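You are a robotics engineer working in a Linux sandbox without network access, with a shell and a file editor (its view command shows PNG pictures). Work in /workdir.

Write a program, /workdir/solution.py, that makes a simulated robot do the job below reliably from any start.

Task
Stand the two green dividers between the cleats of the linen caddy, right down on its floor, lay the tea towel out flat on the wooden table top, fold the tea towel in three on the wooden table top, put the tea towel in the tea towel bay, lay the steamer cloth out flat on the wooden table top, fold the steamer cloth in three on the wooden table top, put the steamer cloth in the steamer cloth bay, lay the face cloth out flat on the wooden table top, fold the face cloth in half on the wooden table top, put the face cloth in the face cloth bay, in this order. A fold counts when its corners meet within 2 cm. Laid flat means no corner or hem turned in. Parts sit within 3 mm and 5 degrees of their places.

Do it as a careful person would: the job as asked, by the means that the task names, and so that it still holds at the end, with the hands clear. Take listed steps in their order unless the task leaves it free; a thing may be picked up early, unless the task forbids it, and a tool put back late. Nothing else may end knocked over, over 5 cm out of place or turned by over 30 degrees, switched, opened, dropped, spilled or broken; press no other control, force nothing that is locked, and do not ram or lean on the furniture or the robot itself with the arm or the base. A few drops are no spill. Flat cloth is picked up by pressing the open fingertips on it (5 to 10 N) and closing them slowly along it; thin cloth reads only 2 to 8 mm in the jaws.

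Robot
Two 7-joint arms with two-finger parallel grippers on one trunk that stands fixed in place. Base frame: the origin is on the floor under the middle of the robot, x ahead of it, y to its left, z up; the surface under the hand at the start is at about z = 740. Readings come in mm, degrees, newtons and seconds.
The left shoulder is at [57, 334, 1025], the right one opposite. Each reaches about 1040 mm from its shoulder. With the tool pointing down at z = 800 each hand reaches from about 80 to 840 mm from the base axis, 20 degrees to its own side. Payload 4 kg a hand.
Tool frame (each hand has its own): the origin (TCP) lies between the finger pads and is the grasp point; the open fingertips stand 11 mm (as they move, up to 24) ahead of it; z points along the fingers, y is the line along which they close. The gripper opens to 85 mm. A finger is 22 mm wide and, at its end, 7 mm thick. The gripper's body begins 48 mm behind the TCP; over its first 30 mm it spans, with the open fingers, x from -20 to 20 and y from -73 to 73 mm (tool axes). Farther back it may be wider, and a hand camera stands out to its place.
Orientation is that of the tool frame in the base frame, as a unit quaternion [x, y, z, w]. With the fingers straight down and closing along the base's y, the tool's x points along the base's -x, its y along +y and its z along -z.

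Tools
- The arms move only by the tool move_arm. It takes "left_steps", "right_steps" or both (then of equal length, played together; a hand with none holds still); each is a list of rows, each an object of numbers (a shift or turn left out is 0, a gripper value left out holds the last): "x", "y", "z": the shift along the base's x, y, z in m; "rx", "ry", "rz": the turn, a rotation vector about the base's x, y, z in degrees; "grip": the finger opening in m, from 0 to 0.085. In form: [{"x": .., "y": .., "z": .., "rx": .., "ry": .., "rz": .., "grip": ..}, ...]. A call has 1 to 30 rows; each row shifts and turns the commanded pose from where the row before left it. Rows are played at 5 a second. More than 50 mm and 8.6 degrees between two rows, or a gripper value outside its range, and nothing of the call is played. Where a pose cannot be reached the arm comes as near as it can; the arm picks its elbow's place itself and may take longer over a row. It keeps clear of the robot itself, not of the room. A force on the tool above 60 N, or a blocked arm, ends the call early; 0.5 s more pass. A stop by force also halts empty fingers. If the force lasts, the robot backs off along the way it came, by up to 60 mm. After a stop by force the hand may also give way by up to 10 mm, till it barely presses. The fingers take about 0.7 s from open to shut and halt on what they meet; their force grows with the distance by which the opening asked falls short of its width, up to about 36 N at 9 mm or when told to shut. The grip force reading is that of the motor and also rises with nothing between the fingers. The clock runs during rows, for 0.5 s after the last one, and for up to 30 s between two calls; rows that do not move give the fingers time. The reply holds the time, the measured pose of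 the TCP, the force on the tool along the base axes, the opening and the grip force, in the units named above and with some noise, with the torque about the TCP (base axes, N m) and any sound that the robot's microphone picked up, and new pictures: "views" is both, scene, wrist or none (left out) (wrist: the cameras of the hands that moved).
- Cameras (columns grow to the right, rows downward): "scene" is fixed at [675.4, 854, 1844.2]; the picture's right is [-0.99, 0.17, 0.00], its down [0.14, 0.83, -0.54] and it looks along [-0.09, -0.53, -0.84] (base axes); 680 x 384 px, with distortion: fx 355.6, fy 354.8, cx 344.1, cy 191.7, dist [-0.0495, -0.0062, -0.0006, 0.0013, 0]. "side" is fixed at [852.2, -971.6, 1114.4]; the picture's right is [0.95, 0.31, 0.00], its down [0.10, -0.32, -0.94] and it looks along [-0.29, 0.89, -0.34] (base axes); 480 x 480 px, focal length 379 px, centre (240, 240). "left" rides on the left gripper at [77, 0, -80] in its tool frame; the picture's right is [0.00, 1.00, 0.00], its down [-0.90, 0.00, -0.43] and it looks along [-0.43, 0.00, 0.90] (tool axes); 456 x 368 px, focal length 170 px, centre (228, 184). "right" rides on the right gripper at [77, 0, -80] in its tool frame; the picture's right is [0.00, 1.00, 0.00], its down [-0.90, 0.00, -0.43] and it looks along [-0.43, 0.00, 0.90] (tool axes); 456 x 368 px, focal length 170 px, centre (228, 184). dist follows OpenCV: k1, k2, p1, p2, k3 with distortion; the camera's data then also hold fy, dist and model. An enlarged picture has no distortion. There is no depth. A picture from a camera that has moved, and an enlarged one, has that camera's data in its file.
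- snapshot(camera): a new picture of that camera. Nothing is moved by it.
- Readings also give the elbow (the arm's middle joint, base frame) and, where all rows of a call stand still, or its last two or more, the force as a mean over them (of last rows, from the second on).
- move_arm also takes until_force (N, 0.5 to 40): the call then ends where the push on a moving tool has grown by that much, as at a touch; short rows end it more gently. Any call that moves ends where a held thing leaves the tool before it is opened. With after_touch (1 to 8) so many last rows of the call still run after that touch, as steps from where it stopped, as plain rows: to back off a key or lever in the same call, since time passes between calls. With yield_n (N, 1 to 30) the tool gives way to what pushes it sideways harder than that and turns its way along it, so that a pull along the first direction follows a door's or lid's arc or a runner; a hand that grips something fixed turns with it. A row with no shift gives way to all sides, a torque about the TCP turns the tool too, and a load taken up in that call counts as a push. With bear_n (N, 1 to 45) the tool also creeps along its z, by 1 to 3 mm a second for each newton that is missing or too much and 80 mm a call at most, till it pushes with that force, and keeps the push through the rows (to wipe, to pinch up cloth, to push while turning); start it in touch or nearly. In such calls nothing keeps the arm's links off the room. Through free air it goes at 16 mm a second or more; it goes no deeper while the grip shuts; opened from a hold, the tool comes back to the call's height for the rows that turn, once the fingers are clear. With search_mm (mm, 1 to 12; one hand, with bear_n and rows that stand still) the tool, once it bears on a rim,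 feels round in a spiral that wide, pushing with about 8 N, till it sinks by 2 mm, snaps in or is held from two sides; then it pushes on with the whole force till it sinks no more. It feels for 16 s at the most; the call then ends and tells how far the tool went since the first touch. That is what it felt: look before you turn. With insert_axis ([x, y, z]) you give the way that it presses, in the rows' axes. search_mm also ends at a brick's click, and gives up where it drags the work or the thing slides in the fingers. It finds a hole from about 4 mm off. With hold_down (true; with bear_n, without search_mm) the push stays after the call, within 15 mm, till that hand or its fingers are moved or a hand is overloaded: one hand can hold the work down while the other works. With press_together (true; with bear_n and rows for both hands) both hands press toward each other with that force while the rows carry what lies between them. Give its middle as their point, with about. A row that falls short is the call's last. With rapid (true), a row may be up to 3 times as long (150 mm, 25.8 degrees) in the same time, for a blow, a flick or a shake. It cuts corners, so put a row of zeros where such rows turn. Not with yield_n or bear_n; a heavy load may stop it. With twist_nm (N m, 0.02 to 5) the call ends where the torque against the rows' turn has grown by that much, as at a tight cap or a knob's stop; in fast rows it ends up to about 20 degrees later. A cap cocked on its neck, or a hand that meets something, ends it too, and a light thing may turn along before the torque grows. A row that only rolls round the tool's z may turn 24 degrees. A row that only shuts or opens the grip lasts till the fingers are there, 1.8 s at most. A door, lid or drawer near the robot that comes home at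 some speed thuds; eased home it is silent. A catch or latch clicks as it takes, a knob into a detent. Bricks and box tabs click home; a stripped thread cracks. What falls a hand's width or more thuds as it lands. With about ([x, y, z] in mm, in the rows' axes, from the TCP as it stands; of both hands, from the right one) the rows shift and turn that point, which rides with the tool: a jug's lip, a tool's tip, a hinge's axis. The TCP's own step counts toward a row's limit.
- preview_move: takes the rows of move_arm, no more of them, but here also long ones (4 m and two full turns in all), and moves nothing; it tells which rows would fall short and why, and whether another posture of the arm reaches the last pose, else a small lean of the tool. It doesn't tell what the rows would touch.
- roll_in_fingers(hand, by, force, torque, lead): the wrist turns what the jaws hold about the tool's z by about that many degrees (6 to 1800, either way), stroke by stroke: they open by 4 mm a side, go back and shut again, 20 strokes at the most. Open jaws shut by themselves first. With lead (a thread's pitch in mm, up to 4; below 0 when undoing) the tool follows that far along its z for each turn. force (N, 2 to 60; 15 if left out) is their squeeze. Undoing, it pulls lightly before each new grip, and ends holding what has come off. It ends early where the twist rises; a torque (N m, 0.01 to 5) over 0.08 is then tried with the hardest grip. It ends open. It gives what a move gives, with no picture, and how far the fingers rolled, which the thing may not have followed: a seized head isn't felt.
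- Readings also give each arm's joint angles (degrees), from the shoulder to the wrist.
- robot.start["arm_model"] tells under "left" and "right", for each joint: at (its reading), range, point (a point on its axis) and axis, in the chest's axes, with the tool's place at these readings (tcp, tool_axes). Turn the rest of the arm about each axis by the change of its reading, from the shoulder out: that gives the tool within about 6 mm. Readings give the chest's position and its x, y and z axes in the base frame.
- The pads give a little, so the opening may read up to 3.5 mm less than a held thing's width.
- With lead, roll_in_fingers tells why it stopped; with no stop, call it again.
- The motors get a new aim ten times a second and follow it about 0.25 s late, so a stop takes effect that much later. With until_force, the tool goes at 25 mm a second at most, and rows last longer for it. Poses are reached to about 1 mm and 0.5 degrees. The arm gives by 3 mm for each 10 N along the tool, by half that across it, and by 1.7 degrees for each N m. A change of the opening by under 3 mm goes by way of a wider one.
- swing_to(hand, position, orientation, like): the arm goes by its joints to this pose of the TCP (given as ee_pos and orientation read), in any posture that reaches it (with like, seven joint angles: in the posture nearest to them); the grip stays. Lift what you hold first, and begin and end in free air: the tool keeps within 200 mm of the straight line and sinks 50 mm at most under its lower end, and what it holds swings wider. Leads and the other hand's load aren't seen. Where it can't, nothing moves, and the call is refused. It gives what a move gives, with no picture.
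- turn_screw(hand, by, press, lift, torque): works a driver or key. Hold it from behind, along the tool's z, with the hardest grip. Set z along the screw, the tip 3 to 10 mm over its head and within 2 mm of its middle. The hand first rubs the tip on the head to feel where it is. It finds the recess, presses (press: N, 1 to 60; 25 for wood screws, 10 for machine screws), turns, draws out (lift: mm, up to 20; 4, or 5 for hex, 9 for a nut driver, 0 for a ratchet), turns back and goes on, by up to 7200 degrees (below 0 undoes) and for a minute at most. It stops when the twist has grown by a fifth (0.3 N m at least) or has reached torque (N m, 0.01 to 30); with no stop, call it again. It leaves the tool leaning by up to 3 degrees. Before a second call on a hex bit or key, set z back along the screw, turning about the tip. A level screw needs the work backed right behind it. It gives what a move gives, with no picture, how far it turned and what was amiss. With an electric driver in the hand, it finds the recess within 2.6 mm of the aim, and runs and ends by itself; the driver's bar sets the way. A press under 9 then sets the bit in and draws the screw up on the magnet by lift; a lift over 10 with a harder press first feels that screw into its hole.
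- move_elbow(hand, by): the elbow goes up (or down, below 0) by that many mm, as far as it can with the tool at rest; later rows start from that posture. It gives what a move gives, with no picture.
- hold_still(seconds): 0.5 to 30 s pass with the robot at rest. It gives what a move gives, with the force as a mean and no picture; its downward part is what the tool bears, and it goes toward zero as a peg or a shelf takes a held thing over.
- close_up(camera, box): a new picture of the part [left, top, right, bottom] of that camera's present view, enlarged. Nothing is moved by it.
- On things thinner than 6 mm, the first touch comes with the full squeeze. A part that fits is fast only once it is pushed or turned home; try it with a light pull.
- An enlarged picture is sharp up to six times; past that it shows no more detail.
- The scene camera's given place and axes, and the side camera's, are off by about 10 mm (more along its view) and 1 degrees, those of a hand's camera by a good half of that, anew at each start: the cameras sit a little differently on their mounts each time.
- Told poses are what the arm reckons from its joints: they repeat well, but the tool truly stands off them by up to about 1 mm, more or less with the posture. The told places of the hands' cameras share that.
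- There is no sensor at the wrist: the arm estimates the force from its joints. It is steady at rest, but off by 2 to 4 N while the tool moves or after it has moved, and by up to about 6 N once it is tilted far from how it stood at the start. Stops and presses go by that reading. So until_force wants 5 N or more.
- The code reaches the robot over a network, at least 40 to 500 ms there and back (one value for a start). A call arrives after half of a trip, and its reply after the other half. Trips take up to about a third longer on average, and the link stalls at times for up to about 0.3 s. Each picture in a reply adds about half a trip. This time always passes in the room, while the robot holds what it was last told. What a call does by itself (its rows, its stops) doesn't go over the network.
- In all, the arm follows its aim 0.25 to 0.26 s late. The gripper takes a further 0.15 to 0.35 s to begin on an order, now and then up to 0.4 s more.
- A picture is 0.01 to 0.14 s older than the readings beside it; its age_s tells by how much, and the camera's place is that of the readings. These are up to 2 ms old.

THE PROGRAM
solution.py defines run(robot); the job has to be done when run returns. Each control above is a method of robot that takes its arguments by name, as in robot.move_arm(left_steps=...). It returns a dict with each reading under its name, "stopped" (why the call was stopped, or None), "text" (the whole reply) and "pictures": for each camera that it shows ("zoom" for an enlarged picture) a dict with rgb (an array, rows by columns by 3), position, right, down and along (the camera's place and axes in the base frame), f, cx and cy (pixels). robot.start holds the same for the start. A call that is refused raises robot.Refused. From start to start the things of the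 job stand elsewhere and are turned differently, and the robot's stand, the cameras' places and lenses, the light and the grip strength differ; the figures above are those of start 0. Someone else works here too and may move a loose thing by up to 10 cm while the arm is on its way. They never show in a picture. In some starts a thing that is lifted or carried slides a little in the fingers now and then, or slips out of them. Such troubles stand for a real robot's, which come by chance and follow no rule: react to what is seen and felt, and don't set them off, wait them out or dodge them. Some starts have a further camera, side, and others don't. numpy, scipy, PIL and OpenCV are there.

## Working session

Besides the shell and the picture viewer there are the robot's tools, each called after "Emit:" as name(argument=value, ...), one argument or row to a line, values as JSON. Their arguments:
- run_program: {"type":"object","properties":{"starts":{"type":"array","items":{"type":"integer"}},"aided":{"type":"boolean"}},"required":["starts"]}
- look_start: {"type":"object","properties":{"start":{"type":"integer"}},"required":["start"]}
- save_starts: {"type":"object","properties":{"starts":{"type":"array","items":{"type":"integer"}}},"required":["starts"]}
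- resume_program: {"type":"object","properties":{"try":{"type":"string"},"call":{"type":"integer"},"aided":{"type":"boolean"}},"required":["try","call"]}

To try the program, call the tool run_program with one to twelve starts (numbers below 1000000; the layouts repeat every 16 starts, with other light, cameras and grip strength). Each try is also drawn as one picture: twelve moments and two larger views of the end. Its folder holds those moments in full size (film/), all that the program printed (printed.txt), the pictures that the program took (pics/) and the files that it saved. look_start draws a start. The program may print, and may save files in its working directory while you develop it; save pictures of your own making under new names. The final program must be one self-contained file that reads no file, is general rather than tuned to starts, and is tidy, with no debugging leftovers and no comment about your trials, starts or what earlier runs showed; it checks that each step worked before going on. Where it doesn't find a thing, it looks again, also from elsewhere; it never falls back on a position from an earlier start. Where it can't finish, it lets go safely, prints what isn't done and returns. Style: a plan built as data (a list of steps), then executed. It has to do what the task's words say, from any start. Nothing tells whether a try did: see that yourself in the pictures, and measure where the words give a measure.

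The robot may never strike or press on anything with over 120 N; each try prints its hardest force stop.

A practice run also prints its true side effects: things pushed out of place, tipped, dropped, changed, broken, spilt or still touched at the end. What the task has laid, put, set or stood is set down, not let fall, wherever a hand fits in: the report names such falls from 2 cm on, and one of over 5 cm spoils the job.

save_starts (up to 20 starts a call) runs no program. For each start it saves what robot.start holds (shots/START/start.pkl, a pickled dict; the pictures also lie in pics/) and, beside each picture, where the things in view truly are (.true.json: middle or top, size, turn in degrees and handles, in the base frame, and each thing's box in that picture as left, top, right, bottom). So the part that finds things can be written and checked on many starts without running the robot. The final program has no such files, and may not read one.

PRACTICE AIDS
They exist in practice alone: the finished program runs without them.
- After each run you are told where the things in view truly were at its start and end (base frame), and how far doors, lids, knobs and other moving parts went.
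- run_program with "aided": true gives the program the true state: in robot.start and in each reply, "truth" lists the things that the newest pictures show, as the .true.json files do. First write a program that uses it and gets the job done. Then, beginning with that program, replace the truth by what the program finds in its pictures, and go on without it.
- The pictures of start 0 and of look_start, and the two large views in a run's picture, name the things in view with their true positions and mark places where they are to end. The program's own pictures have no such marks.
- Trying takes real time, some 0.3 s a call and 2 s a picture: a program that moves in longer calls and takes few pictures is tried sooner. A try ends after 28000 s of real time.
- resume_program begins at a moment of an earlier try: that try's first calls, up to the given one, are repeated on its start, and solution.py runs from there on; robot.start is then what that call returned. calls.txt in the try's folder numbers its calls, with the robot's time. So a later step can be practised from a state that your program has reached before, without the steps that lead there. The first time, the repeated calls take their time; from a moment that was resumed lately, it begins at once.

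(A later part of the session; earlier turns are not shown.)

```bash
cd /workdir; cat dev/p4_dividers.py dev/p5_shape.py
```

```text
# ---------------------------------------------------------------- dividers

def loose_dividers(bench, view):
    """The green bars not yet seated, each as wide as it looks at the height of a standing divider's top; those in the caddy first."""
    plan = Plan(view, (bench.low[0] - 60, bench.caddy.centre[1] - 240), bench.high, bench.z + DIVIDER_HEIGHT, 2.0)
    green = morph(plan.classes == GREEN, cv2.MORPH_OPEN, 1)
    for slot in bench.seated:
        foot = Box(bench.caddy.point((SLOTS[slot], 0)), bench.caddy.angle + 90, DIVIDER_TOP).corners(6)
        corners = [at(xy, bench.z + CADDY_FLOOR + height) for xy in foot for height in (0, DIVIDER_HEIGHT)]
        green &= ~plan.inside(cv2.convexHull(np.float32(view.on_level(view.pixels(corners), plan.z)))[:, 0])
    mask = green | morph(green, cv2.MORPH_DILATE, 5) & (plan.classes == GREY) & ~plan.inside(bench.caddy.corners(2))
    points, depths = plan.places(mask), cv2.distanceTransform(np.uint8(mask), cv2.DIST_L2, 5)[mask] * plan.cell
    bars, weights = [], depths.copy()
    for _ in range(4):
        lines = []
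        for angle in range(180):
            counts = np.histogram(points @ across(bearing(angle)), np.arange(-1501, 1502, 2), weights=weights)[0]
            counts = np.convolve(counts, [1, 2, 3, 3, 3, 2, 1], "same")
            lines.append((counts.max(), angle, 2 * counts.argmax() - 1500))
        strength, angle, offset = max(lines)
        line = Box(offset * across(bearing(angle)), angle, DIVIDER_TOP)
        along, aside = line.local(points).T
        filled = np.histogram(along[np.abs(aside) < 5], np.arange(-1502, 1503, 4))[0] > 2
        score = np.convolve(filled, np.r_[[-2] * 3, 0, [1] * 73, 0, [-2] * 3], "same")
        if score.max() > 25 and strength > 1200:
            middle = line.point((4 * np.median(np.flatnonzero(score == score.max())) - 1500, 0))
            bars.append(Box(middle, angle, (DIVIDER_TOP[0], 2 * np.percentile(depths[np.abs(aside) < 5], 75))))
        weights[np.abs(aside) < 25] = 0
    return sorted(bars, key=lambda bar: not is_in_caddy(bench, bar))


def is_in_caddy(bench, bar):
    return bool(bench.caddy.holds(bar.point([(-110, 0), (0, 0), (110, 0)]), -4).any())


def misalignment(bar, other):
    return abs(bar.local(other.centre)[1]) + 2 * abs(wrap(bar.angle - other.angle, 180))


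def upper_face(bench, bar, size, height):
    """A face of this size at this height, measured exactly from right over the bar; None if the bar shows no such face."""
    z, frame = bench.z + height, bar.corners(25)
    plan = Plan(bench.view("right", np.insert(frame, 2, z, 1)), frame.min(0), frame.max(0), z, 0.6)
    greenness = np.log((plan.rgb[..., 1] + 4.0) / (plan.rgb[..., 0] + 4.0))
    face, shares = plan.fit(greenness, bar._replace(size=size), [(np.zeros(2), size)], (14, 5, 3))
    return face if shares.min() > 0.5 else None


def spot_divider(bench):
    """Bring the right camera straight over a loose divider that stands and give its top; a fallen one is righted first."""
    lookouts = [Box(bench.caddy.point(p), 0.0, DIVIDER_TOP) for p in ((-30, 235), (-30, 380), (-30, 60), (120, 330))]
    bars, fallen = loose_dividers(bench, bench.view("right")), []
    for _ in range(14):
        if not bars and not lookouts:
            break
        aim = bars[0] if bars else lookouts.pop(0)
        aim = aim._replace(angle=15 + wrap(aim.angle - 15, 180))
        bench.travel({"right": bench.camera_over("right", aim.point((50, 0)), 305 if bars else 420, aim.angle, 12)})
        bars = sorted(loose_dividers(bench, bench.view("right")), key=lambda bar: misalignment(aim, bar))
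        if not bars or misalignment(aim, bars[0]) > 12 or length(aim.centre - bars[0].centre) > 30:
            continue
        bar = bars.pop(0)
        bar = bar._replace(angle=aim.angle + wrap(bar.angle - aim.angle, 180))
        if is_in_caddy(bench, bar):
            bars = [lift_out(bench, bar)]
        elif bar.size[1] < 22:
            if top := upper_face(bench, bar, DIVIDER_TOP, DIVIDER_HEIGHT):
                return top
            bars.append(bar)
        elif not bars or any(misalignment(bar, other) < 20 for other in fallen):
            if not stand_up(bench, bar):
                draw_clear(bench, bar)
            bars = [bar]
        else:
            fallen.append(bar)
            bars.append(bar)
    raise Trouble("no loose divider is to be found standing")


def divider_grasp(bench, hand, tips, angle):
    """The hand's pose on a divider, and the one rolled just enough to be in reach; the divider follows that roll."""
    for roll, pitch in sorted(itertools.product(range(-12, 13, 4), range(-32, 33, 4)), key=lambda lean: 8 * abs(lean[0]) + abs(lean[1])):
        rot = tool(angle, pitch)
        level = Pose(tips + 11 * abs(math.sin(math.radians(pitch))) * UP - TIP * rot.apply(UP), rot)
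        grasp = pivoted(level, tips, at(bearing(angle), 0), roll)
        if bench.arms.slack(hand, grasp) > 0 and bench.clear(grasp):
            return level, grasp
    raise Trouble("the divider is out of reach")


def shut_on(arms, hand, grasp, *widths):
    """Go down over a divider and grip it; tells whether it reads one of these widths, and lets go if not."""
    opening, above = arms.grip[hand], arms.aim[hand]
    if arms.move({hand: grasp}, 25, until_force=7):
        arms.settle(hand, grasp)
        arms.move({hand: [Pose(grip=0.0), Pose()]})
    if any(abs(arms.opening(hand) - width) < 4 for width in widths):
        return True
    arms.go({hand: [Pose(grip=opening), above]})
    return False


def draw_clear(bench, bar):
    """Press on a divider that leaves no room for the fingers, and draw it away from the caddy's walls."""
    way, inside = across(bearing(bar.angle)), bench.caddy.holds(bar.centre, -10)
    way *= math.copysign(1, way @ (bar.centre - bench.caddy.centre)) * (-1 if inside else 1)
    touch, _ = divider_grasp(bench, "right", at(bar.centre + way * (bar.size[1] / 2 - 9), bench.z + 4), bar.angle)
    bench.travel({"right": raised(touch, 70, 0.0)})
    if not bench.arms.move({"right": touch}, 25, until_force=7):
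        bench.arms.move({"right": shifted(bench.arms.aim["right"], at(45 * way, 0))}, 30, bear_n=6)
    bench.arms.go({"right": raised(bench.arms.aim["right"], 70)})


def set_aside(bench, rot, angle):
    """Set a held divider down on a bare stretch of table and give its place; it points along this angle with the hand turned so."""
    arms, rot = bench.arms, Rotation.from_euler("z", bench.caddy.angle - angle, degrees=True) * rot
    bench.travel({"left": bench.camera_over("left", bench.caddy.point((0, 440)), 450)})
    plan = Plan(bench.view("left"), bench.low, bench.high, bench.z, 3.0)
    bench.travel({"left": bench.rest("left")})
    options = []
    for aside, along in itertools.product(range(220, 440, 20), (-40, -100, 20)):
        spot = Box(bench.caddy.point((along, aside)), bench.caddy.angle, DIVIDER_TOP)
        pose = Pose(at(spot.centre, bench.z) - TIP * rot.apply(UP), rot)
        bare = (plan.inside(spot.corners(40)) & (plan.classes == WOOD)).sum() * plan.cell ** 2 / np.prod(DIVIDER_TOP + 80)
        options.append((min(100 * bare, 99) + min(arms.slack("right", raised(pose, 100)), 0), spot, pose))
    _, spot, pose = max(options, key=lambda option: option[0])
    arms.go({"right": [raised(pose, 100), raised(pose, 45)]}, 200)
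    arms.move({"right": raised(pose, -3)}, 25, until_force=9)
    arms.go({"right": [Pose(grip=arms.opening("right") + 18), raised(arms.aim["right"], 70)]})
    return spot


def lift_out(bench, bar):
    """Feel for a divider that has fallen into the caddy and take it back to the table; gives where it is then."""
    arms = bench.arms
    floor, _ = divider_grasp(bench, "right", at(bar.centre, bench.z + CADDY_FLOOR), bar.angle)
    bench.travel({"right": raised(floor, 95, 0.0)})
    arms.move({"right": floor}, 25, until_force=6)
    height = arms.aim["right"].pos[2] - floor.pos[2]
    arms.go({"right": [raised(floor, height + 25), Pose(grip=min(bar.size[1] + 20, 64.0))]})
    if not shut_on(arms, "right", raised(floor, max(height - 14, 1)), DIVIDER_TOP[1], DIVIDER_HEIGHT):
        draw_clear(bench, bar)
        return bar
    arms.go({"right": raised(floor, height + 85)}, 100)
    return set_aside(bench, floor.rot, bar.angle)


def stand_up(bench, bar):
    """Hand a divider that lies flat from the right hand to the left, each leaning halfway, and stand it where it lay."""
    arms, thickness = bench.arms, DIVIDER_TOP[1]
    face = upper_face(bench, bar, np.array([DIVIDER_TOP[0], DIVIDER_HEIGHT]), thickness)
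    if not (face and all(bench.on_table(face.point((40, side * 38)), 3) for side in (-1, 1))):
        return False
    lying, _ = divider_grasp(bench, "right", at(face.point((40, 0)), bench.z + 1), face.angle)
    standing, _ = divider_grasp(bench, "left", at(face.point((-65, 0)), bench.z + 24), face.angle)
    bench.travel({"right": raised(lying, 25, 57.0)})
    if not shut_on(arms, "right", lying, DIVIDER_HEIGHT):
        return False

    def aloft(pose, height, roll):
        middle = at(face.centre, bench.z + height / 2)
        pose = pivoted(pivoted(pose, middle, UP, -face.angle), middle, (1, 0, 0), roll)
        return shifted(pose, at((500, face.centre[1] + 40), bench.z + 110) - middle)

    giving, taking = aloft(lying, thickness, 45), aloft(standing, DIVIDER_HEIGHT, -45)
    backed = {hand: shifted(pose, -45 * pose.rot.apply(UP)) for hand, pose in (("right", giving), ("left", taking))}
    arms.go({"right": [raised(lying, 70), giving]}, 150)
    arms.go({"left": bench.approach("left", backed["left"]._replace(grip=30.0), bench.z + 200)[1:]})
    if not shut_on(arms, "left", taking, thickness):
        arms.go({"left": bench.rest("left")})
        arms.go({"right": [raised(lying, 70), raised(lying, 15)]}, 150)
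        raise Trouble("the left hand missed the divider")
    arms.go({"right": [Pose(grip=62.0), Pose(), backed["right"], bench.rest("right")]}, 150)
    arms.go({"left": [raised(standing, 70), raised(standing, 15)]}, 150)
    arms.move({"left": raised(standing, -4)}, 25, until_force=8)
    arms.go({"left": [Pose(grip=30.0), raised(standing, 70)]})
    bench.travel({"left": bench.rest("left")})
    return True


def pick_divider(bench):
    """Grip a loose divider by its middle; gives its top as it stood and the hand's two poses on it."""
    top = spot_divider(bench)
    level, grasp = divider_grasp(bench, "right", at(top.centre, bench.z + 24), top.angle)
    if bench.caddy.holds(top.centre, 36):
        grasp = shifted(grasp, at(2.5 * across(bearing(bench.caddy.angle)), 0))
    bench.travel({"right": raised(grasp, 32, 23.0)})
    bench.arms.settle("right", raised(grasp, 28))
    if green_share(bench.view("right"), [at(top.point((along, 0)), bench.z + DIVIDER_HEIGHT) for along in range(-90, 31, 5)]) < 0.6:
        raise Trouble("the divider has been moved")
    if not shut_on(bench.arms, "right", grasp, DIVIDER_TOP[1]):
        raise Trouble("the fingers missed the divider")
    return top, level, grasp


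def green_share(view, points):
    """How many of these points in space look green, as a share."""
    red, green, _ = cv2.remap(view.picture["rgb"], np.float32(view.pixels([points])), None, cv2.INTER_LINEAR)[0].T + 4.0
    return float(np.mean(green > 1.15 * red))


def way_into_slot(bench, seat, floor):
    """Poses that feel the held divider in, leaning so that an edge leads: one end to the wall, then its side to the cleats."""
    lengthwise, sideways = (at(bearing(bench.caddy.angle + turn), 0) for turn in (90, 0))
    options = []
    for side, lean in itertools.product((-1, 1), (20, 14)):
        leaning = pivoted(seat, floor + side * DIVIDER_TOP[1] / 2 * sideways, lengthwise, side * lean)
        slanted = pivoted(leaning, floor + DIVIDER_TOP[0] / 2 * lengthwise, sideways, -2.2)
        steps = [(slanted, -3, -3, 12), (slanted, -3, -3, 0), (slanted, 2, -3, 0), (leaning, 1.6, -3, 2), (leaning, 1.2, -3, -2.5),
                 (leaning, 1.2, 2, -2.5), (seat, 1.2, 1.6, -2.5), (seat, 1.2, 1.6, -8)]
        steps = [shifted(pose, along * lengthwise + side * aside * sideways + (CLEAT_HEIGHT + height) * UP) for pose, along, aside, height in steps]
        options.append((min(bench.arms.slack("right", steps[0]), 10) + lean / 10, steps))
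    return max(options, key=lambda option: option[0])[1]


def is_seated(bench, slot):
    """Whether a divider shows in this slot from wall to wall and, pressed on its top, proves to stand on the floor."""
    view, z = bench.search_caddy(LABELS), bench.z + CADDY_FLOOR + DIVIDER_HEIGHT
    for end in (-1, 1):
        if green_share(view, [at(bench.caddy.point((SLOTS[slot] + aside, end * along)), z) for along in range(70, 145, 6) for aside in (-2, 2)]) < 0.4:
            return False
    touch = bench.stance("right", at(bench.caddy.point((SLOTS[slot], 0)), z), bench.caddy.angle, 0.0, level=True)
    bench.travel({"right": raised(touch, 24, 0.0)})
    bench.arms.move({"right": raised(touch, -8)}, 25, until_force=10)
    height = bench.arms.measured("right").pos[2] - touch.pos[2]
    bench.arms.go({"right": raised(touch, 70)})
    if abs(height) < 2.5:
        bench.seated.add(slot)
    return slot in bench.seated


def seat_divider(bench, slot):
    """Stand a loose divider between a pair of cleats, down on the caddy's floor."""
    arms = bench.arms
    if is_seated(bench, slot):
        return
    top, level, grasp = pick_divider(bench)
    turn = Rotation.from_euler("z", bench.caddy.angle + math.copysign(90, top.angle + 30) - top.angle, degrees=True)
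    floor = at(bench.caddy.point((SLOTS[slot], 0)), bench.z + CADDY_FLOOR)
    seat = Pose(floor + turn.apply(level.pos - at(top.centre, bench.z)), turn * level.rot)
    entry, *way = way_into_slot(bench, seat, floor)
    if arms.move({"right": [raised(grasp, 62), raised(entry, 6), entry]}, 200):
        arms.settle("right", entry)
        if arms.move({"right": way[:5]}, 20, until_force=14) and arms.move({"right": way[5:]}, 20, until_force=14):
            arms.move({"right": raised(way[-1], 5 - CLEAT_HEIGHT)}, 20, until_force=14)
    seated = arms.measured("right").pos[2] < seat.pos[2] + 8 and arms.opening("right") > 8
    if not seated and arms.opening("right") > 8:
        upright = raised(way[-1], arms.aim["right"].pos[2] - way[-1].pos[2] + 1)
        arms.move({"right": [upright, raised(seat, 66)]}, 40)
        set_aside(bench, level.rot, top.angle)
    else:
        arms.go({"right": [Pose(grip=30.0), raised(arms.aim["right"], 70)]})
    if not (seated and is_seated(bench, slot)):
        raise Trouble("the divider did not go down between the cleats")


# ---------------------------------------------------------------- seeing cloth

# bay: where its bay lies along the caddy; overshoot: how far past its place a fold is drawn.
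Cloth = namedtuple("Cloth", "name colour length width thickness layers bay bay_width overshoot")
TEA_TOWEL = Cloth("tea towel", BLUE, 380.0, 250.0, 2.0, 3, -150.0, 165.0, -1.0)
STEAMER_CLOTH = Cloth("steamer cloth", GREY, 250.0, 250.0, 2.0, 3, 3.5, 118.0, 6.0)
FACE_CLOTH = Cloth("face cloth", PINK, 240.0, 240.0, 5.0, 2, 153.5, 158.0, 15.0)
CLOTHS = (TEA_TOWEL, STEAMER_CLOTH, FACE_CLOTH)

Tip = namedtuple("Tip", "index xy inward angle")


def fabric(plan, cloth):
    """The cells of a plan that show this cloth; the tea towel's white checks are told by the blue beside them."""
    blue = morph(plan.classes == BLUE, cv2.MORPH_OPEN, 1.5 / plan.cell)
    checks = morph(blue, cv2.MORPH_DILATE, 9 / plan.cell) & np.isin(plan.classes, (BLUE, GREY))
    mask = checks if cloth.colour == BLUE else (plan.classes == cloth.colour) & ~checks
    return morph(morph(mask, cv2.MORPH_CLOSE, 1.5 / plan.cell), cv2.MORPH_OPEN, 1 / plan.cell)


class Shape:
    """The outline of a cloth seen from above, as points a millimetre apart that run counterclockwise."""

    def __init__(self, plan, mask):
        self.plan = plan
        contour = max(cv2.findContours(np.uint8(mask), cv2.RETR_EXTERNAL, cv2.CHAIN_APPROX_NONE)[0], key=len)
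        self.mask = cv2.fillPoly(np.zeros(mask.shape, np.uint8), [contour], 1) > 0
        self.area = self.mask.sum() * plan.cell ** 2
        self.centre = plan.places(self.mask).mean(0)
        ring = gaussian_filter1d(plan.xy(contour[:, 0]), 1.0, axis=0, mode="wrap")
        ring = np.vstack([ring, ring[:1]])
        run = np.r_[0, np.cumsum(np.linalg.norm(np.diff(ring, axis=0), axis=1))]
        self.outline = np.transpose([np.interp(np.arange(0, run[-1], 1.0), run, ring[:, k]) for k in (0, 1)])

    def stretch_of(self, first, last):
        return self.outline[np.arange(first, last + 1) % len(self.outline)]

    @cached_property
    def tips(self):
        """The outward bends of the outline."""
        ahead, behind = (np.roll(self.outline, shift, 0) - self.outline for shift in (-14, 14))
        bend = np.degrees(np.arctan2(behind[:, 1] * ahead[:, 0] - behind[:, 0] * ahead[:, 1], (behind * ahead).sum(1))) % 360
        tips = []
        for k in np.flatnonzero((bend < 150) & (bend == minimum_filter1d(bend, 25, mode="wrap"))):
            sides = [self.stretch_of(k + 5, k + 20), self.stretch_of(k - 20, k - 5)[::-1]]
            ways = [unit(side[8:].mean(0) - side[:8].mean(0)) for side in sides]
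            angle = (heading(ways[1]) - heading(ways[0])) % 360
            tips.append(Tip(k, self.outline[k], bearing(heading(ways[0]) + angle / 2), bend[k]))
        return tips

    @cached_property
    def frame(self):
        """The four corners, counterclockwise, at which straight lines along the outline's sides meet."""
        corners = cv2.boxPoints(cv2.minAreaRect(np.float32(self.outline))).astype(float)
        corners = corners[np.argsort([heading(corner - self.centre) for corner in corners])]
        for reach in (25, 8):
            lines = []
            for start, end in zip(corners, np.roll(corners, -1, 0)):
                way = unit(end - start)
                along, aside = ((self.outline - start) @ np.transpose([way, across(way)])).T
                side = self.outline[(np.abs(aside) < reach) & (along > 12) & (along < length(end - start) - 12)]
                line = cv2.fitLine(np.float32(side), cv2.DIST_L1, 0, 0.01, 0.01).ravel() if len(side) > 30 else np.r_[way, start]
                lines.append(np.r_[across(line[:2]), -across(line[:2]) @ line[2:]])
            meetings = np.cross(np.roll(lines, 1, 0), lines)
            corners = meetings[:, :2] / meetings[:, 2:]
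        return corners

    @cached_property
    def sides(self):
        """The length of the frame from each corner to the next."""
        return np.linalg.norm(np.roll(self.frame, -1, 0) - self.frame, axis=1)

    def size_errors(self, long, short):
        """How much longer each side of the frame is than that of a rectangle of this size."""
        return min((self.sides - size for size in ((long, short) * 2, (short, long) * 2)), key=length)

    def nearest_point(self, xy):
        return self.outline[np.argmin(np.linalg.norm(self.outline - xy, axis=1))]

    def depth(self, xy):
        """How far inside the outline each place lies; below 0 outside."""
        inside, outside = (cv2.distanceTransform(np.uint8(mask), cv2.DIST_L2, 5) for mask in (self.mask, ~self.mask))
        cells = np.clip(np.int32(np.round(self.plan.cells(xy))), 0, np.array(self.mask.shape[::-1]) - 1)
        return (inside - outside)[cells[..., 1], cells[..., 0]] * self.plan.cell


def cloth_on_table(bench, plan, cloth):
    """The largest patch of this cloth in a plan, the caddy left out; None if there is none to speak of."""
    mask = next(blobs(fabric(plan, cloth) & ~plan.inside(bench.caddy.corners(3))), None)
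    return Shape(plan, mask) if mask is not None and mask.sum() * plan.cell ** 2 > 4000 else None


def overview(bench, place, height=470.0):
    bench.travel({"left": bench.camera_over("left", place + (45, 0), height), "right": bench.rest("right")})
    return Plan(bench.view("left"), bench.low + 4, bench.high - 4, bench.z, 2.0)


def find_cloth(bench, cloth):
    """Bring the left camera over a cloth and give its shape."""
    lookouts = [bench.caddy.point(p) for p in ((40, 560), (100, 760), (150, 330), (-100, 400))]
    place = bench.places.get(cloth, lookouts[0])
    for _ in range(8):
        shape = cloth_on_table(bench, overview(bench, place), cloth)
        if shape is None and not lookouts:
            break
        if shape is None:
            place = lookouts.pop(0)
            continue
        low, high = np.maximum(shape.outline.min(0) - 45, bench.low + 4), np.minimum(shape.outline.max(0) + 45, bench.high - 4)
        if length((low + high) / 2 - place) < 75:
            view = bench.view("left", np.insert(Box((low + high) / 2, 0.0, high - low).corners(), 2, bench.z, 1))
            shape = cloth_on_table(bench, Plan(view, low, high, bench.z + cloth.thickness, 0.8), cloth)
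            if shape:
                bench.places[cloth] = shape.centre
                return shape
        place = (low + high) / 2
    raise Trouble("the %s is not to be found on the table" % cloth.name)


def bay_of(bench, cloth):
    return Box(bench.caddy.point((cloth.bay, 0)), bench.caddy.angle, (cloth.bay_width, DIVIDER_TOP[0] + 2))


def cloth_in_bay(bench, cloth):
    """Bring the right camera over a cloth's bay and give the shape of what shows of the cloth there, if any."""
    bay = bay_of(bench, cloth)
    bench.travel({"left": bench.rest("left"), "right": bench.camera_over("right", bay.point((0, 35)), 340, bay.angle + 90, 12)})
    frame, z = bay.corners(45), bench.z + CADDY_FLOOR + cloth.layers * cloth.thickness
    plan = Plan(bench.view("right", np.insert(frame, 2, z, 1)), frame.min(0), frame.max(0), z, 0.8)
    mask = max(itertools.islice(blobs(fabric(plan, cloth)), 4), key=lambda mask: (mask & plan.inside(bay.corners())).sum(), default=None)
    return Shape(plan, mask) if mask is not None and mask.sum() * plan.cell ** 2 > 6000 else None


def has_moved(bench, cloth, shape, hand, rise):
    """Whether the camera of a hand that hovers over a cloth sees it elsewhere; rise is how high the cloth may stand."""
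    view = bench.view(hand)
    plan = Plan(view, np.maximum(view.eye[:2] - 190, bench.low + 6), np.minimum(view.eye[:2] + 190, bench.high - 6), shape.plan.z, 2.0)
    wrong = 0
    for mask, sign in ((plan.classes == WOOD, 1), (fabric(plan, cloth) & ~plan.inside(bench.caddy.corners(60)), -1)):
        places = plan.places(mask)
        leeway = 8 + rise * np.linalg.norm(places - view.eye[:2], axis=1) / (view.eye[2] - bench.z - rise)
        wrong += (sign * shape.depth(places) > leeway).sum() * plan.cell ** 2
    return wrong > 500
```

```bash
cd /workdir; cat dev/p6_grip.py dev/p8_plan.py; cat dev/dbg.py dev/r2.py
```

```text
# ---------------------------------------------------------------- holding cloth

Hold = namedtuple("Hold", "xy inward floor", defaults=(0.0,))
Bite = namedtuple("Bite", "opening tilt swivel crosswise force", defaults=(False, 9.0))
Station = namedtuple("Station", "xy z turn span", defaults=(0.0, None))
SPLAYS = (0.0, 7.0, 14.0, 22.0)


class Touch(namedtuple("Touch", "pose drift")):
    """Shut fingertips on the table; the hand moves by drift for each millimetre that they open."""

    def opened(self, opening):
        """The pose in which the lower fingertip touches the table at this opening; the fingers swing on links."""
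        slope = abs(self.pose.rot.apply([0, 1, 0])[2])
        reach = math.sqrt(57 ** 2 - (opening / 2 - 6) ** 2) - 56.7
        return Pose(self.pose.pos + at(self.drift * opening, (opening / 2 + 7) * slope + reach), self.pose.rot, float(opening))


class Finger:
    """One hand's part in a grip. The outer fingertip comes down on the hold and gathers the cloth toward the inner one."""

    def __init__(self, bench, hand, hold, yaw, bite, middle, splay):
        self.bench, self.hand, self.hold, self.yaw, self.bite = bench, hand, hold, yaw, bite
        way = bearing(yaw if bite.crosswise else yaw + 90)
        self.inward = way * np.sign(way @ hold.inward)
        self.place = hold.xy + bite.opening * self.inward
        self.offset = self.place - middle
        self.pitch = -math.copysign(splay, bearing(yaw) @ self.offset)
        touches = (Touch(pivoted(pose, tips_of(pose), at(across(self.inward), 0), -bite.tilt), -0.5 * self.inward)
                   for pose in bench.stances(hand, at(self.place, bench.z + hold.floor), yaw, level=True, pitch=self.pitch))
        self.touch = next((touch for touch in touches if bench.arms.slack(hand, touch.opened(bite.opening)) > 0), None)
        self.poses = []

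    def fits(self, shape):
        """Whether both fingertips come down on the table, clear of the caddy and of other cloths."""
        if self.touch is None or self.hold.floor > 0:
            return self.touch is not None
        places = self.place + (np.outer((-0.5, 0, 0.5), bearing(self.yaw + 90)) + self.touch.drift) * (self.bite.opening + 4)
        other = (shape.plan.sample(np.isin(shape.plan.classes, (BLUE, PINK, GREY)), places[None])[0] > 0.5) & (shape.depth(places) < -5)
        return not other.any() and all(self.bench.on_table(xy, 24) for xy in places)

    def carrying(self, station):
        offset = self.offset if station.span is None else unit(self.offset) * station.span / 2
        place = (self.hand, at(station.xy + turned(offset, station.turn), self.bench.z + station.z), self.yaw + station.turn)
        return station.z < 10 and self.bench.stance(*place, level=True, pitch=self.pitch) or self.bench.stance(*place, pitch=self.pitch)

    def strain(self, route):
        """Plan the poses for a route and give a cost for leaning and twisting the hand; None if the wrist cannot follow."""
        wide = self.touch.opened(self.bite.opening)
        self.poses = [raised(wide, 60), wide, self.touch.opened(0), *map(self.carrying, route)]
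        if any(pose is None for pose in self.poses):
            return None
        turns = [0, 0, 0] + [station.turn for station in route]
        twist = max(abs(self.yaw + turn - self.bench.arms.azimuth(self.hand, pose.pos)) for turn, pose in zip(turns, self.poses))
        first, last = (math.degrees(slant(pose.rot)) for pose in (wide, self.poses[-1]))
        return None if twist > 150 else 1.5 * first + 0.6 * last + 300 * abs(self.poses[-1].rot.apply([0, 1, 0])[2]) + 0.1 * twist

    @cached_property
    def sweep(self):
        return self.bench.arms.sweep(self.hand, self.poses)


def finger_options(bench, shape, hand, hold, bite, middle, route, splay):
    """The ways in which a hand can take a hold and follow a route, as (cost, finger)."""
    options, azimuth = [], bench.arms.azimuth(hand, hold.xy)
    swivels = {share * bite.swivel for share in (0, 0.5, -0.5, 1, -1)}
    for swivel, side in itertools.product(swivels, (0, 180) if bite.crosswise else (90, -90)):
        yaw = azimuth + wrap(heading(hold.inward) + swivel + side - azimuth)
        if abs(yaw + route[-1].turn - bench.arms.azimuth(hand, route[-1].xy)) < 170:
            finger = Finger(bench, hand, hold, yaw, bite, middle, splay)
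            if finger.fits(shape) and (strain := finger.strain(route)) is not None:
                options.append((strain + 0.8 * abs(swivel), finger))
    return options


def middle_of(holds, bite):
    """The point between the hands once they have shut on these holds."""
    return np.mean([hold.xy + bite.opening * hold.inward for hold in holds], 0)


def choose_grip(bench, shape, holds, bite, routes=None):
    """The easiest way to take these holds and follow one of the (cost, stations) routes; two hands lean apart if they must."""
    middle = middle_of(holds, bite)
    routes = routes or [(0, [Station(middle, 50)])]
    resting = {hand: bench.arms.body(hand, bench.rest(hand))[None] for hand in HANDS}
    for splay in SPLAYS[:1] if len(holds) == 1 else SPLAYS:
        grips = []
        for (route_cost, route), hands in itertools.product(routes, itertools.permutations(HANDS, len(holds))):
            leftward = (holds[0].xy - holds[-1].xy) * (1 if hands[0] == "left" else -1)
            if all(turned(unit(leftward), turn)[1] > -0.4 for turn in [0] + [station.turn for station in route]):
                options = [finger_options(bench, shape, hand, hold, bite, middle, route, splay) for hand, hold in zip(hands, holds)]
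                grips += [Grip(bench, fingers, route, route_cost + sum(costs)) for costs, fingers in (zip(*c) for c in itertools.product(*options))]
        for grip in sorted(grips, key=lambda grip: grip.cost):
            if room(*(grip.fingers[hand].sweep if hand in grip.fingers else resting[hand] for hand in HANDS)) > 8:
                return grip
        if not grips:
            break
    return None


class Grip:
    """One or two hands that pinch a cloth and take it along a route."""

    def __init__(self, bench, fingers, route, cost):
        self.bench, self.arms, self.route, self.cost = bench, bench.arms, route, cost
        self.fingers = {finger.hand: finger for finger in fingers}
        self.touches = {finger.hand: finger.touch for finger in fingers}
        self.bite = fingers[0].bite

    def hover(self, opening):
        goals = {hand: self.bench.within_reach(hand, raised(touch.opened(opening), 60, opening)) for hand, touch in self.touches.items()}
        self.bench.travel({hand: self.bench.rest(hand) for hand in HANDS} | goals)

    def stroke(self, openings, height, force, drag=(0.0, 0.0)):
        """Press the fingertips on the cloth, slide them through these openings, then drag the cloth by so much."""
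        arms = self.arms
        arms.move({hand: raised(touch.opened(openings[0]), height) for hand, touch in self.touches.items()}, 120)
        for _ in range(4):
            arms.move({hand: [Pose()] * 5 for hand in self.touches}, bear_n=force)
            if min(arms.force(hand)[2] for hand in self.touches) > 0.6 * force:
                break
        paths = {hand: [Pose(arms.aim[hand].pos + touch.opened(opening).pos - touch.opened(openings[0]).pos + (k / 50, 0, 0), None, opening)
                        for k, opening in enumerate(openings[1:], 1)] for hand, touch in self.touches.items()}
        arms.move({hand: path + [shifted(path[-1], at(drag, 0))] for hand, path in paths.items()}, 50, bear_n=force)

    def take(self, cloth, shape, rise, least=0.0):
        """Pinch the cloth, unless it has been moved; lets go again if a hand comes up empty or holds less than the least."""
        self.hover(self.bite.opening)
        if length(shape.centre - self.bench.doubted) > 4 and any(has_moved(self.bench, cloth, shape, hand, rise) for hand in self.fingers):
            self.bench.doubted = shape.centre
            raise Trouble("the %s has been moved" % cloth.name)
        self.stroke([*np.arange(self.bite.opening, 3.9, -5.0), 0.0, 0.0], 2 + 1.5 * cloth.thickness, self.bite.force)
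        for _ in range(2):
            slack = [hand for hand in self.fingers if self.arms.holds(hand) and self.arms.state[hand + "_finger_force"] < 20]
            if slack:
                self.arms.move({hand: [Pose(grip=max(self.arms.opening(hand) + 1.5, 3.5)), Pose(grip=0.0)] for hand in slack})
        self.arms.move({hand: raised(self.arms.aim[hand], 12) for hand in self.fingers}, 60)
        missed = [finger.hold.xy for hand, finger in self.fingers.items() if not self.arms.holds(hand) or self.arms.opening(hand) < least]
        self.bench.misses = self.bench.misses + missed if missed else []
        if missed:
            self.unpinch(cloth)
            raise Trouble("the fingers missed the %s" % cloth.name)

    def reseat(self, most):
        """Let down and shut afresh the hands that read more than this, as they do with a crease wedged between the fingers."""
        arms = self.arms
        wedged = [hand for hand in self.fingers if arms.opening(hand) > most]
        if wedged:
            arms.move({hand: [raised(arms.aim[hand], -5), Pose(grip=arms.opening(hand) + 3.5), Pose(grip=0.0)] for hand in wedged}, 60)

    def span(self):
        return length(np.subtract(*(tips_of(self.arms.measured(hand)) for hand in self.fingers)))

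    def paths(self, stations):
        paths = {hand: [f.carrying(station) for station in stations] for hand, f in self.fingers.items()}
        return None if any(pose is None for path in paths.values() for pose in path) else paths

    def carry(self, stations, speed):
        """Go through the stations; if that fails or a hand loses its hold, put the cloth down on the table."""
        paths = self.paths(stations)
        if not (paths and self.arms.move(paths, speed) and all(map(self.arms.holds, self.fingers))):
            self.put_down()
            raise Undone("the cloth could not be carried: %s" % (self.arms.state["stopped"] or "it slipped or was out of reach"))

    def stretch(self, station, most):
        """Draw the hands apart till the cloth is taut between them; gives the span that leaves it so."""
        paths = self.paths([station._replace(span=most)])
        if paths and most > self.span() and not self.arms.move(paths, 16, until_force=6):
            return self.span() - 5
        return self.span()

    def put_down(self):
        """Lower whatever is held to the middle of the table, the hands staying as they are to each other."""
        tips = np.mean([tips_of(self.arms.aim[hand]) for hand in self.fingers], 0)
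        goal = work_area(self.bench).centre - (60, 0)
        for height in (max(tips[2], self.bench.z + 150), self.bench.z + 12):
            paths = {}
            for hand in self.fingers:
                now = self.arms.aim[hand]
                others = np.mean([tips_of(self.arms.aim[h]) for h in self.fingers], 0)
                place = at(goal + (tips_of(now) - others)[:2], height)
                paths[hand] = self.bench.stance(hand, place, yaw_of(now)) or Pose(place - TIP * now.rot.apply(UP), now.rot)
            self.arms.move(paths, 200)
        self.let_go()

    def unpinch(self, cloth, turn=0.0, drag=(0.0, 0.0)):
        """Undo the pinch where the hands are now, turned by so much: the fingers open on the table and draw the crease flat."""
        for hand, finger in self.fingers.items():
            now = self.arms.aim[hand]
            self.touches[hand] = Touch(raised(now, self.bench.z + finger.hold.floor - tips_of(now)[2]), -0.5 * turned(finger.inward, turn))
        self.stroke(np.arange(0, self.bite.opening + 13, 6.0), 2 + cloth.thickness, 6, drag)
        self.arms.move({hand: self.bench.within_reach(hand, raised(self.arms.aim[hand], 70)) for hand in self.fingers})

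    def let_go(self, way=(0.0, 0.0)):
        """Open the fingers, easing the pinched edge over along this way, and lift the hands clear."""
        now = {hand: self.arms.aim[hand] for hand in self.fingers}
        self.arms.move({hand: [Pose(grip=22.0), shifted(pose, at(way, 1)), shifted(pose, at(way, 70))] for hand, pose in now.items()}, 120)

    def smooth_down(self, way):
        """Open the fingers a little, ease the pinched edge over along this way, press it flat and lift the hands clear."""
        arms, easing, leaving = self.arms, {}, {}
        for hand in self.fingers:
            now = arms.aim[hand]
            leaning = self.bench.within_reach(hand, pivoted(now, tips_of(now), at(across(unit(way)), 0), -14))
            easing[hand] = [Pose(grip=2 * arms.opening(hand) + 8), Pose(), Pose(), shifted(between(now, leaning, 0.5), at(0.3 * way, 9)),
                            shifted(leaning, at(way, 10)), shifted(leaning, at(way, 3))]
            leaving[hand] = [shifted(leaning, at(way, 9)), shifted(leaning, at(0.55 * way, 12))._replace(grip=30.0), Pose(), Pose(),
                             shifted(now, at(0.3 * way, 70))]
        arms.move(easing, 60)
        arms.move({hand: [Pose()] * 8 for hand in easing}, bear_n=6)
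        arms.move(leaving, 120)


def work_area(bench):
    """The stretch of table beside the caddy that both hands reach."""
    near, right = max(bench.low[0] + 36, 335.0), bench.caddy.corners()[:, 1].max() + 60
    return Box(np.array([near + 210, right + 135]), 0.0, (420.0, 270.0))


# ---------------------------------------------------------------- the plan

Step = namedtuple("Step", "words action subject tries")

PLAN = [
    Step("find the table and the caddy", Bench.survey, (), 3),
    Step("stand a divider between the far cleats", seat_divider, ("far",), 8),
    Step("stand a divider between the near cleats", seat_divider, ("near",), 8),
    Step("lay the tea towel out flat", lay_flat, (TEA_TOWEL,), 60),
    Step("fold the tea towel in three", fold, (TEA_TOWEL,), 10),
    Step("put the tea towel in its bay", stow, (TEA_TOWEL,), 10),
    Step("lay the steamer cloth out flat", lay_flat, (STEAMER_CLOTH,), 60),
    Step("fold the steamer cloth in three", fold, (STEAMER_CLOTH,), 10),
    Step("put the steamer cloth in its bay", stow, (STEAMER_CLOTH,), 10),
    Step("lay the face cloth out flat", lay_flat, (FACE_CLOTH,), 60),
    Step("fold the face cloth in half", fold, (FACE_CLOTH,), 10),
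    Step("put the face cloth in its bay", stow, (FACE_CLOTH,), 10),
]


def run(robot):
    bench, failures, index = Bench(robot), Counter(), 0
    while index < len(PLAN) and failures[index] < PLAN[index].tries and bench.has_time():
        step = PLAN[index]
        try:
            step.action(bench, *step.subject)
            index += 1
        except (Trouble, robot.Refused) as trouble:
            print("%s: %s" % (step.words, trouble))
            failures[index] += 1
            bench.free_hands()
            if isinstance(trouble, Undone):
                index = [other.subject for other in PLAN].index(step.subject)
    bench.free_hands()
    for step in PLAN[index:]:
        print("not done:", step.words)

# ---- development helpers
import time, pickle, json
import os, builtins
_LOG = open('log.txt', 'w', buffering=1)
def print(*a, **k): builtins.print(*a, **k, file=_LOG)
def say(*a): builtins.print(*a); print(*a)
class Spy:
    def __init__(s, robot, verbose=True):
        s._r = robot; s.start = robot.start; s.Refused = robot.Refused; s.truth = {}; s.n = 0; s.verbose = verbose; s.t0 = time.time(); s.clock = 0
        s._take(robot.start)
    def _take(s, r):
        seen = {}
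        for t in r.get('truth', []) or []: seen.setdefault(t['name'], []).append(t)
        s.truth.update(seen)
        s.clock = r.get('clock', s.clock)
    def __getattr__(s, name):
        f = getattr(s._r, name)
        def call(**kw):
            s.n += 1
            r = f(**kw); s._take(r)
            if s.verbose and 'clock' in r:
                hands = [h for h in HANDS if h + '_steps' in kw or kw.get('hand') == h]
                o = {k: v for k, v in kw.items() if k in ('until_force', 'bear_n', 'rapid')}
                n = max([len(kw.get(h + '_steps', [])) for h in HANDS])
                print('  #%d t=%.1f real=%.0f %s %d %s' % (s.n, r['clock'], time.time() - s.t0, name, n, o or ''), ' | '.join('%s %s F%s o%.1f/%.0f j%s' % (h[0].upper(), r[h + '_ee_pos'], r[h + '_force'], r[h + '_opening'], r[h + '_finger_force'], np.round(r[h + '_joint angles']).astype(int).tolist()) for h in hands))
                if r['stopped']: print('     STOP', r['stopped'][:110])
                for l in r['text'].split('\n'):
                    if 'reach' in l or 'sound' in l or 'clear' in l or 'heard' in l: print('     !', l[:200])
            return r
        return call
    def corners(s, name, show=True):
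        t = s.truth[name][0]
        if show: print('  TRUTH', name, np.array(t['own_corners']).astype(int).tolist(), t['lies_open'], t['top_z'])
        return np.array(t['own_corners'])
    def zoom(s, cam, P, half):
        c = s.start['pictures'].get(cam) if 'pictures' in s.start else None
        if c is None or c.get('rgb') is None:
            if not hasattr(s, '_cams'): s._cams = {}
            if cam not in s._cams: s._cams[cam] = s.snapshot(camera=cam)['pictures'][cam]
            c = s._cams[cam]
        d = np.array(P) - c['position']; z = d @ c['along']
        u = c['cx'] + c['f'] * (d @ c['right']) / z; v = c['cy'] + c['f'] * (d @ c['down']) / z
        H, W = c['rgb'].shape[:2]; hv = c['f'] * half / z; hu = hv * W / H
        box = [int(max(0, u - hu)), int(max(0, v - hv)), int(min(W, u + hu)), int(min(H, v + hv))]
        return s.close_up(camera=cam, box=box)
def V(*a): return np.array(a, float)


import traceback
DATA = []; T_END = 1400; STATE = dict(step='', variant=None)
def truth_line(robot, name):
    if name not in robot.truth: return ''
    t = robot.truth[name][0]; c = np.array(t['own_corners'])
    return '%s open %.2f top %d sides %s' % (c.astype(int).tolist(), t['lies_open'], t['top_z'], [round(length(c[k] - c[k - 1])) for k in range(4)])
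def record(bench, cloth, s, hand):
    DATA.append(dict(name=cloth.name, pic=s.plan.view.picture, mount=bench.mount[hand], truth=bench.robot.truth.get(cloth.name, [None])[0], low=s.plan.low, high=s.plan.low + np.array(s.mask.shape) * 0.8, z=s.plan.z - cloth.thickness,
                     table=(bench.low, bench.high), caddy=tuple(bench.caddy), lay=bench.last_lay.get(cloth) and tuple(bench.last_lay[cloth]), n=bench.robot.n, acts=[], step=STATE['step'], variant=STATE['variant'], bay=hand == 'right'))
    STATE['variant'] = None
    pickle.dump(DATA, open('looks.pkl', 'wb'))
    print('LOOK', len(DATA) - 1, STATE['step'], cloth.name, 'area %.2f' % (s.area / cloth.length / cloth.width), 'sides', np.round(s.sides), 'fault', [round(f.depth) for f in turned_in(s)], truth_line(bench.robot, cloth.name))
class Enough(BaseException): pass
_find = find_cloth
def find_cloth(bench, cloth):
    if bench.robot.clock > T_END: raise Enough()
    s = _find(bench, cloth); record(bench, cloth, s, 'left'); return s
_inbay = cloth_in_bay
def cloth_in_bay(bench, cloth):
    s = _inbay(bench, cloth)
    if s: record(bench, cloth, s, 'right')
    return s
_stroke = Grip.stroke
_take = Grip.take
def take(self, *a):
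    _take(self, *a); print('NOTE grip', [(self.arms.opening(h), round(self.arms.state[h + '_finger_force'])) for h in self.fingers])
Grip.take = take
_reseat = Grip.reseat
def reseat(self, most):
    a = [self.arms.opening(h) for h in self.fingers]; _reseat(self, most); print('NOTE reseat', a, [(self.arms.opening(h), round(self.arms.state[h + '_finger_force'])) for h in self.fingers])
Grip.reseat = reseat
def stroke(self, openings, height, force, *more):
    kind = 'take' if openings[0] > 0 else 'out' if self.bite.tilt < 0 else 'unpinch'
    print('STROKE', kind, [(h, np.round(f.hold.xy).tolist(), round(f.yaw), round(math.degrees(math.acos(min(1, -self.touches[h].pose.rot.apply(UP)[2]))))) for h, f in self.fingers.items()], 'turn', round(self.route[-1].turn), 'end', np.round(self.route[-1].xy), 'cost', round(self.cost))
    _stroke(self, openings, height, force, *more)
    if kind == 'unpinch': return
    if DATA: DATA[-1]['acts'].append(([(h, f.place, f.inward) for h, f in self.fingers.items()], self.bite.opening, [self.arms.opening(h) for h in self.fingers])); DATA[-1]['bite'] = tuple(self.bite) + (CORNER_DEPTH,); DATA[-1].setdefault('op', STATE.get('op')); pickle.dump(DATA, open('looks.pkl', 'wb'))
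    print('OPEN', STATE.get('op'), [self.arms.opening(h) for h in self.fingers], STATE.get('pinch', ''))
Grip.stroke = stroke
def tagged(name):
    f = globals()[name]
    def g(*a, **k):
        STATE['op'] = name; return f(*a, **k)
    g.__name__ = name; globals()[name] = g
for _n in 'hang_by_tip hang_by_hem stroke_out pinch_out take_out turn_over'.split(): tagged(_n)
_stretch = Grip.stretch
def stretch(self, station, most):
    a = self.span(); s = _stretch(self, station, most); print('SPAN', round(a), round(s)); return s
Grip.stretch = stretch
K = int(os.getcwd().split('start')[-1]) if 'start' in os.getcwd() else 0
def logged(step):
    def action(bench, *a):
        STATE['step'] = STATE['op'] = step.action.__name__
        try: step.action(bench, *a)
        except Trouble as e: print('TROUBLE', type(e).__name__, round(bench.robot.clock), step.words, e); STATE['trail'] = STATE.get('trail', '') + '!'; raise
        print('DONE', round(bench.robot.clock), step.words); STATE['trail'] = STATE.get('trail', '') + dict(survey='s', seat_divider='d', lay_flat='L', fold='F', stow='P')[step.action.__name__]
    return step._replace(action=action)
PLAN = [logged(s) for s in PLAN]
_run = run
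def run(robot):
    try: _run(Spy(robot))
    except Enough: pass
    except Exception as e:
        print(traceback.format_exc()); say('FAIL', repr(e)[:200])
    say(STATE.get('trail'))
```

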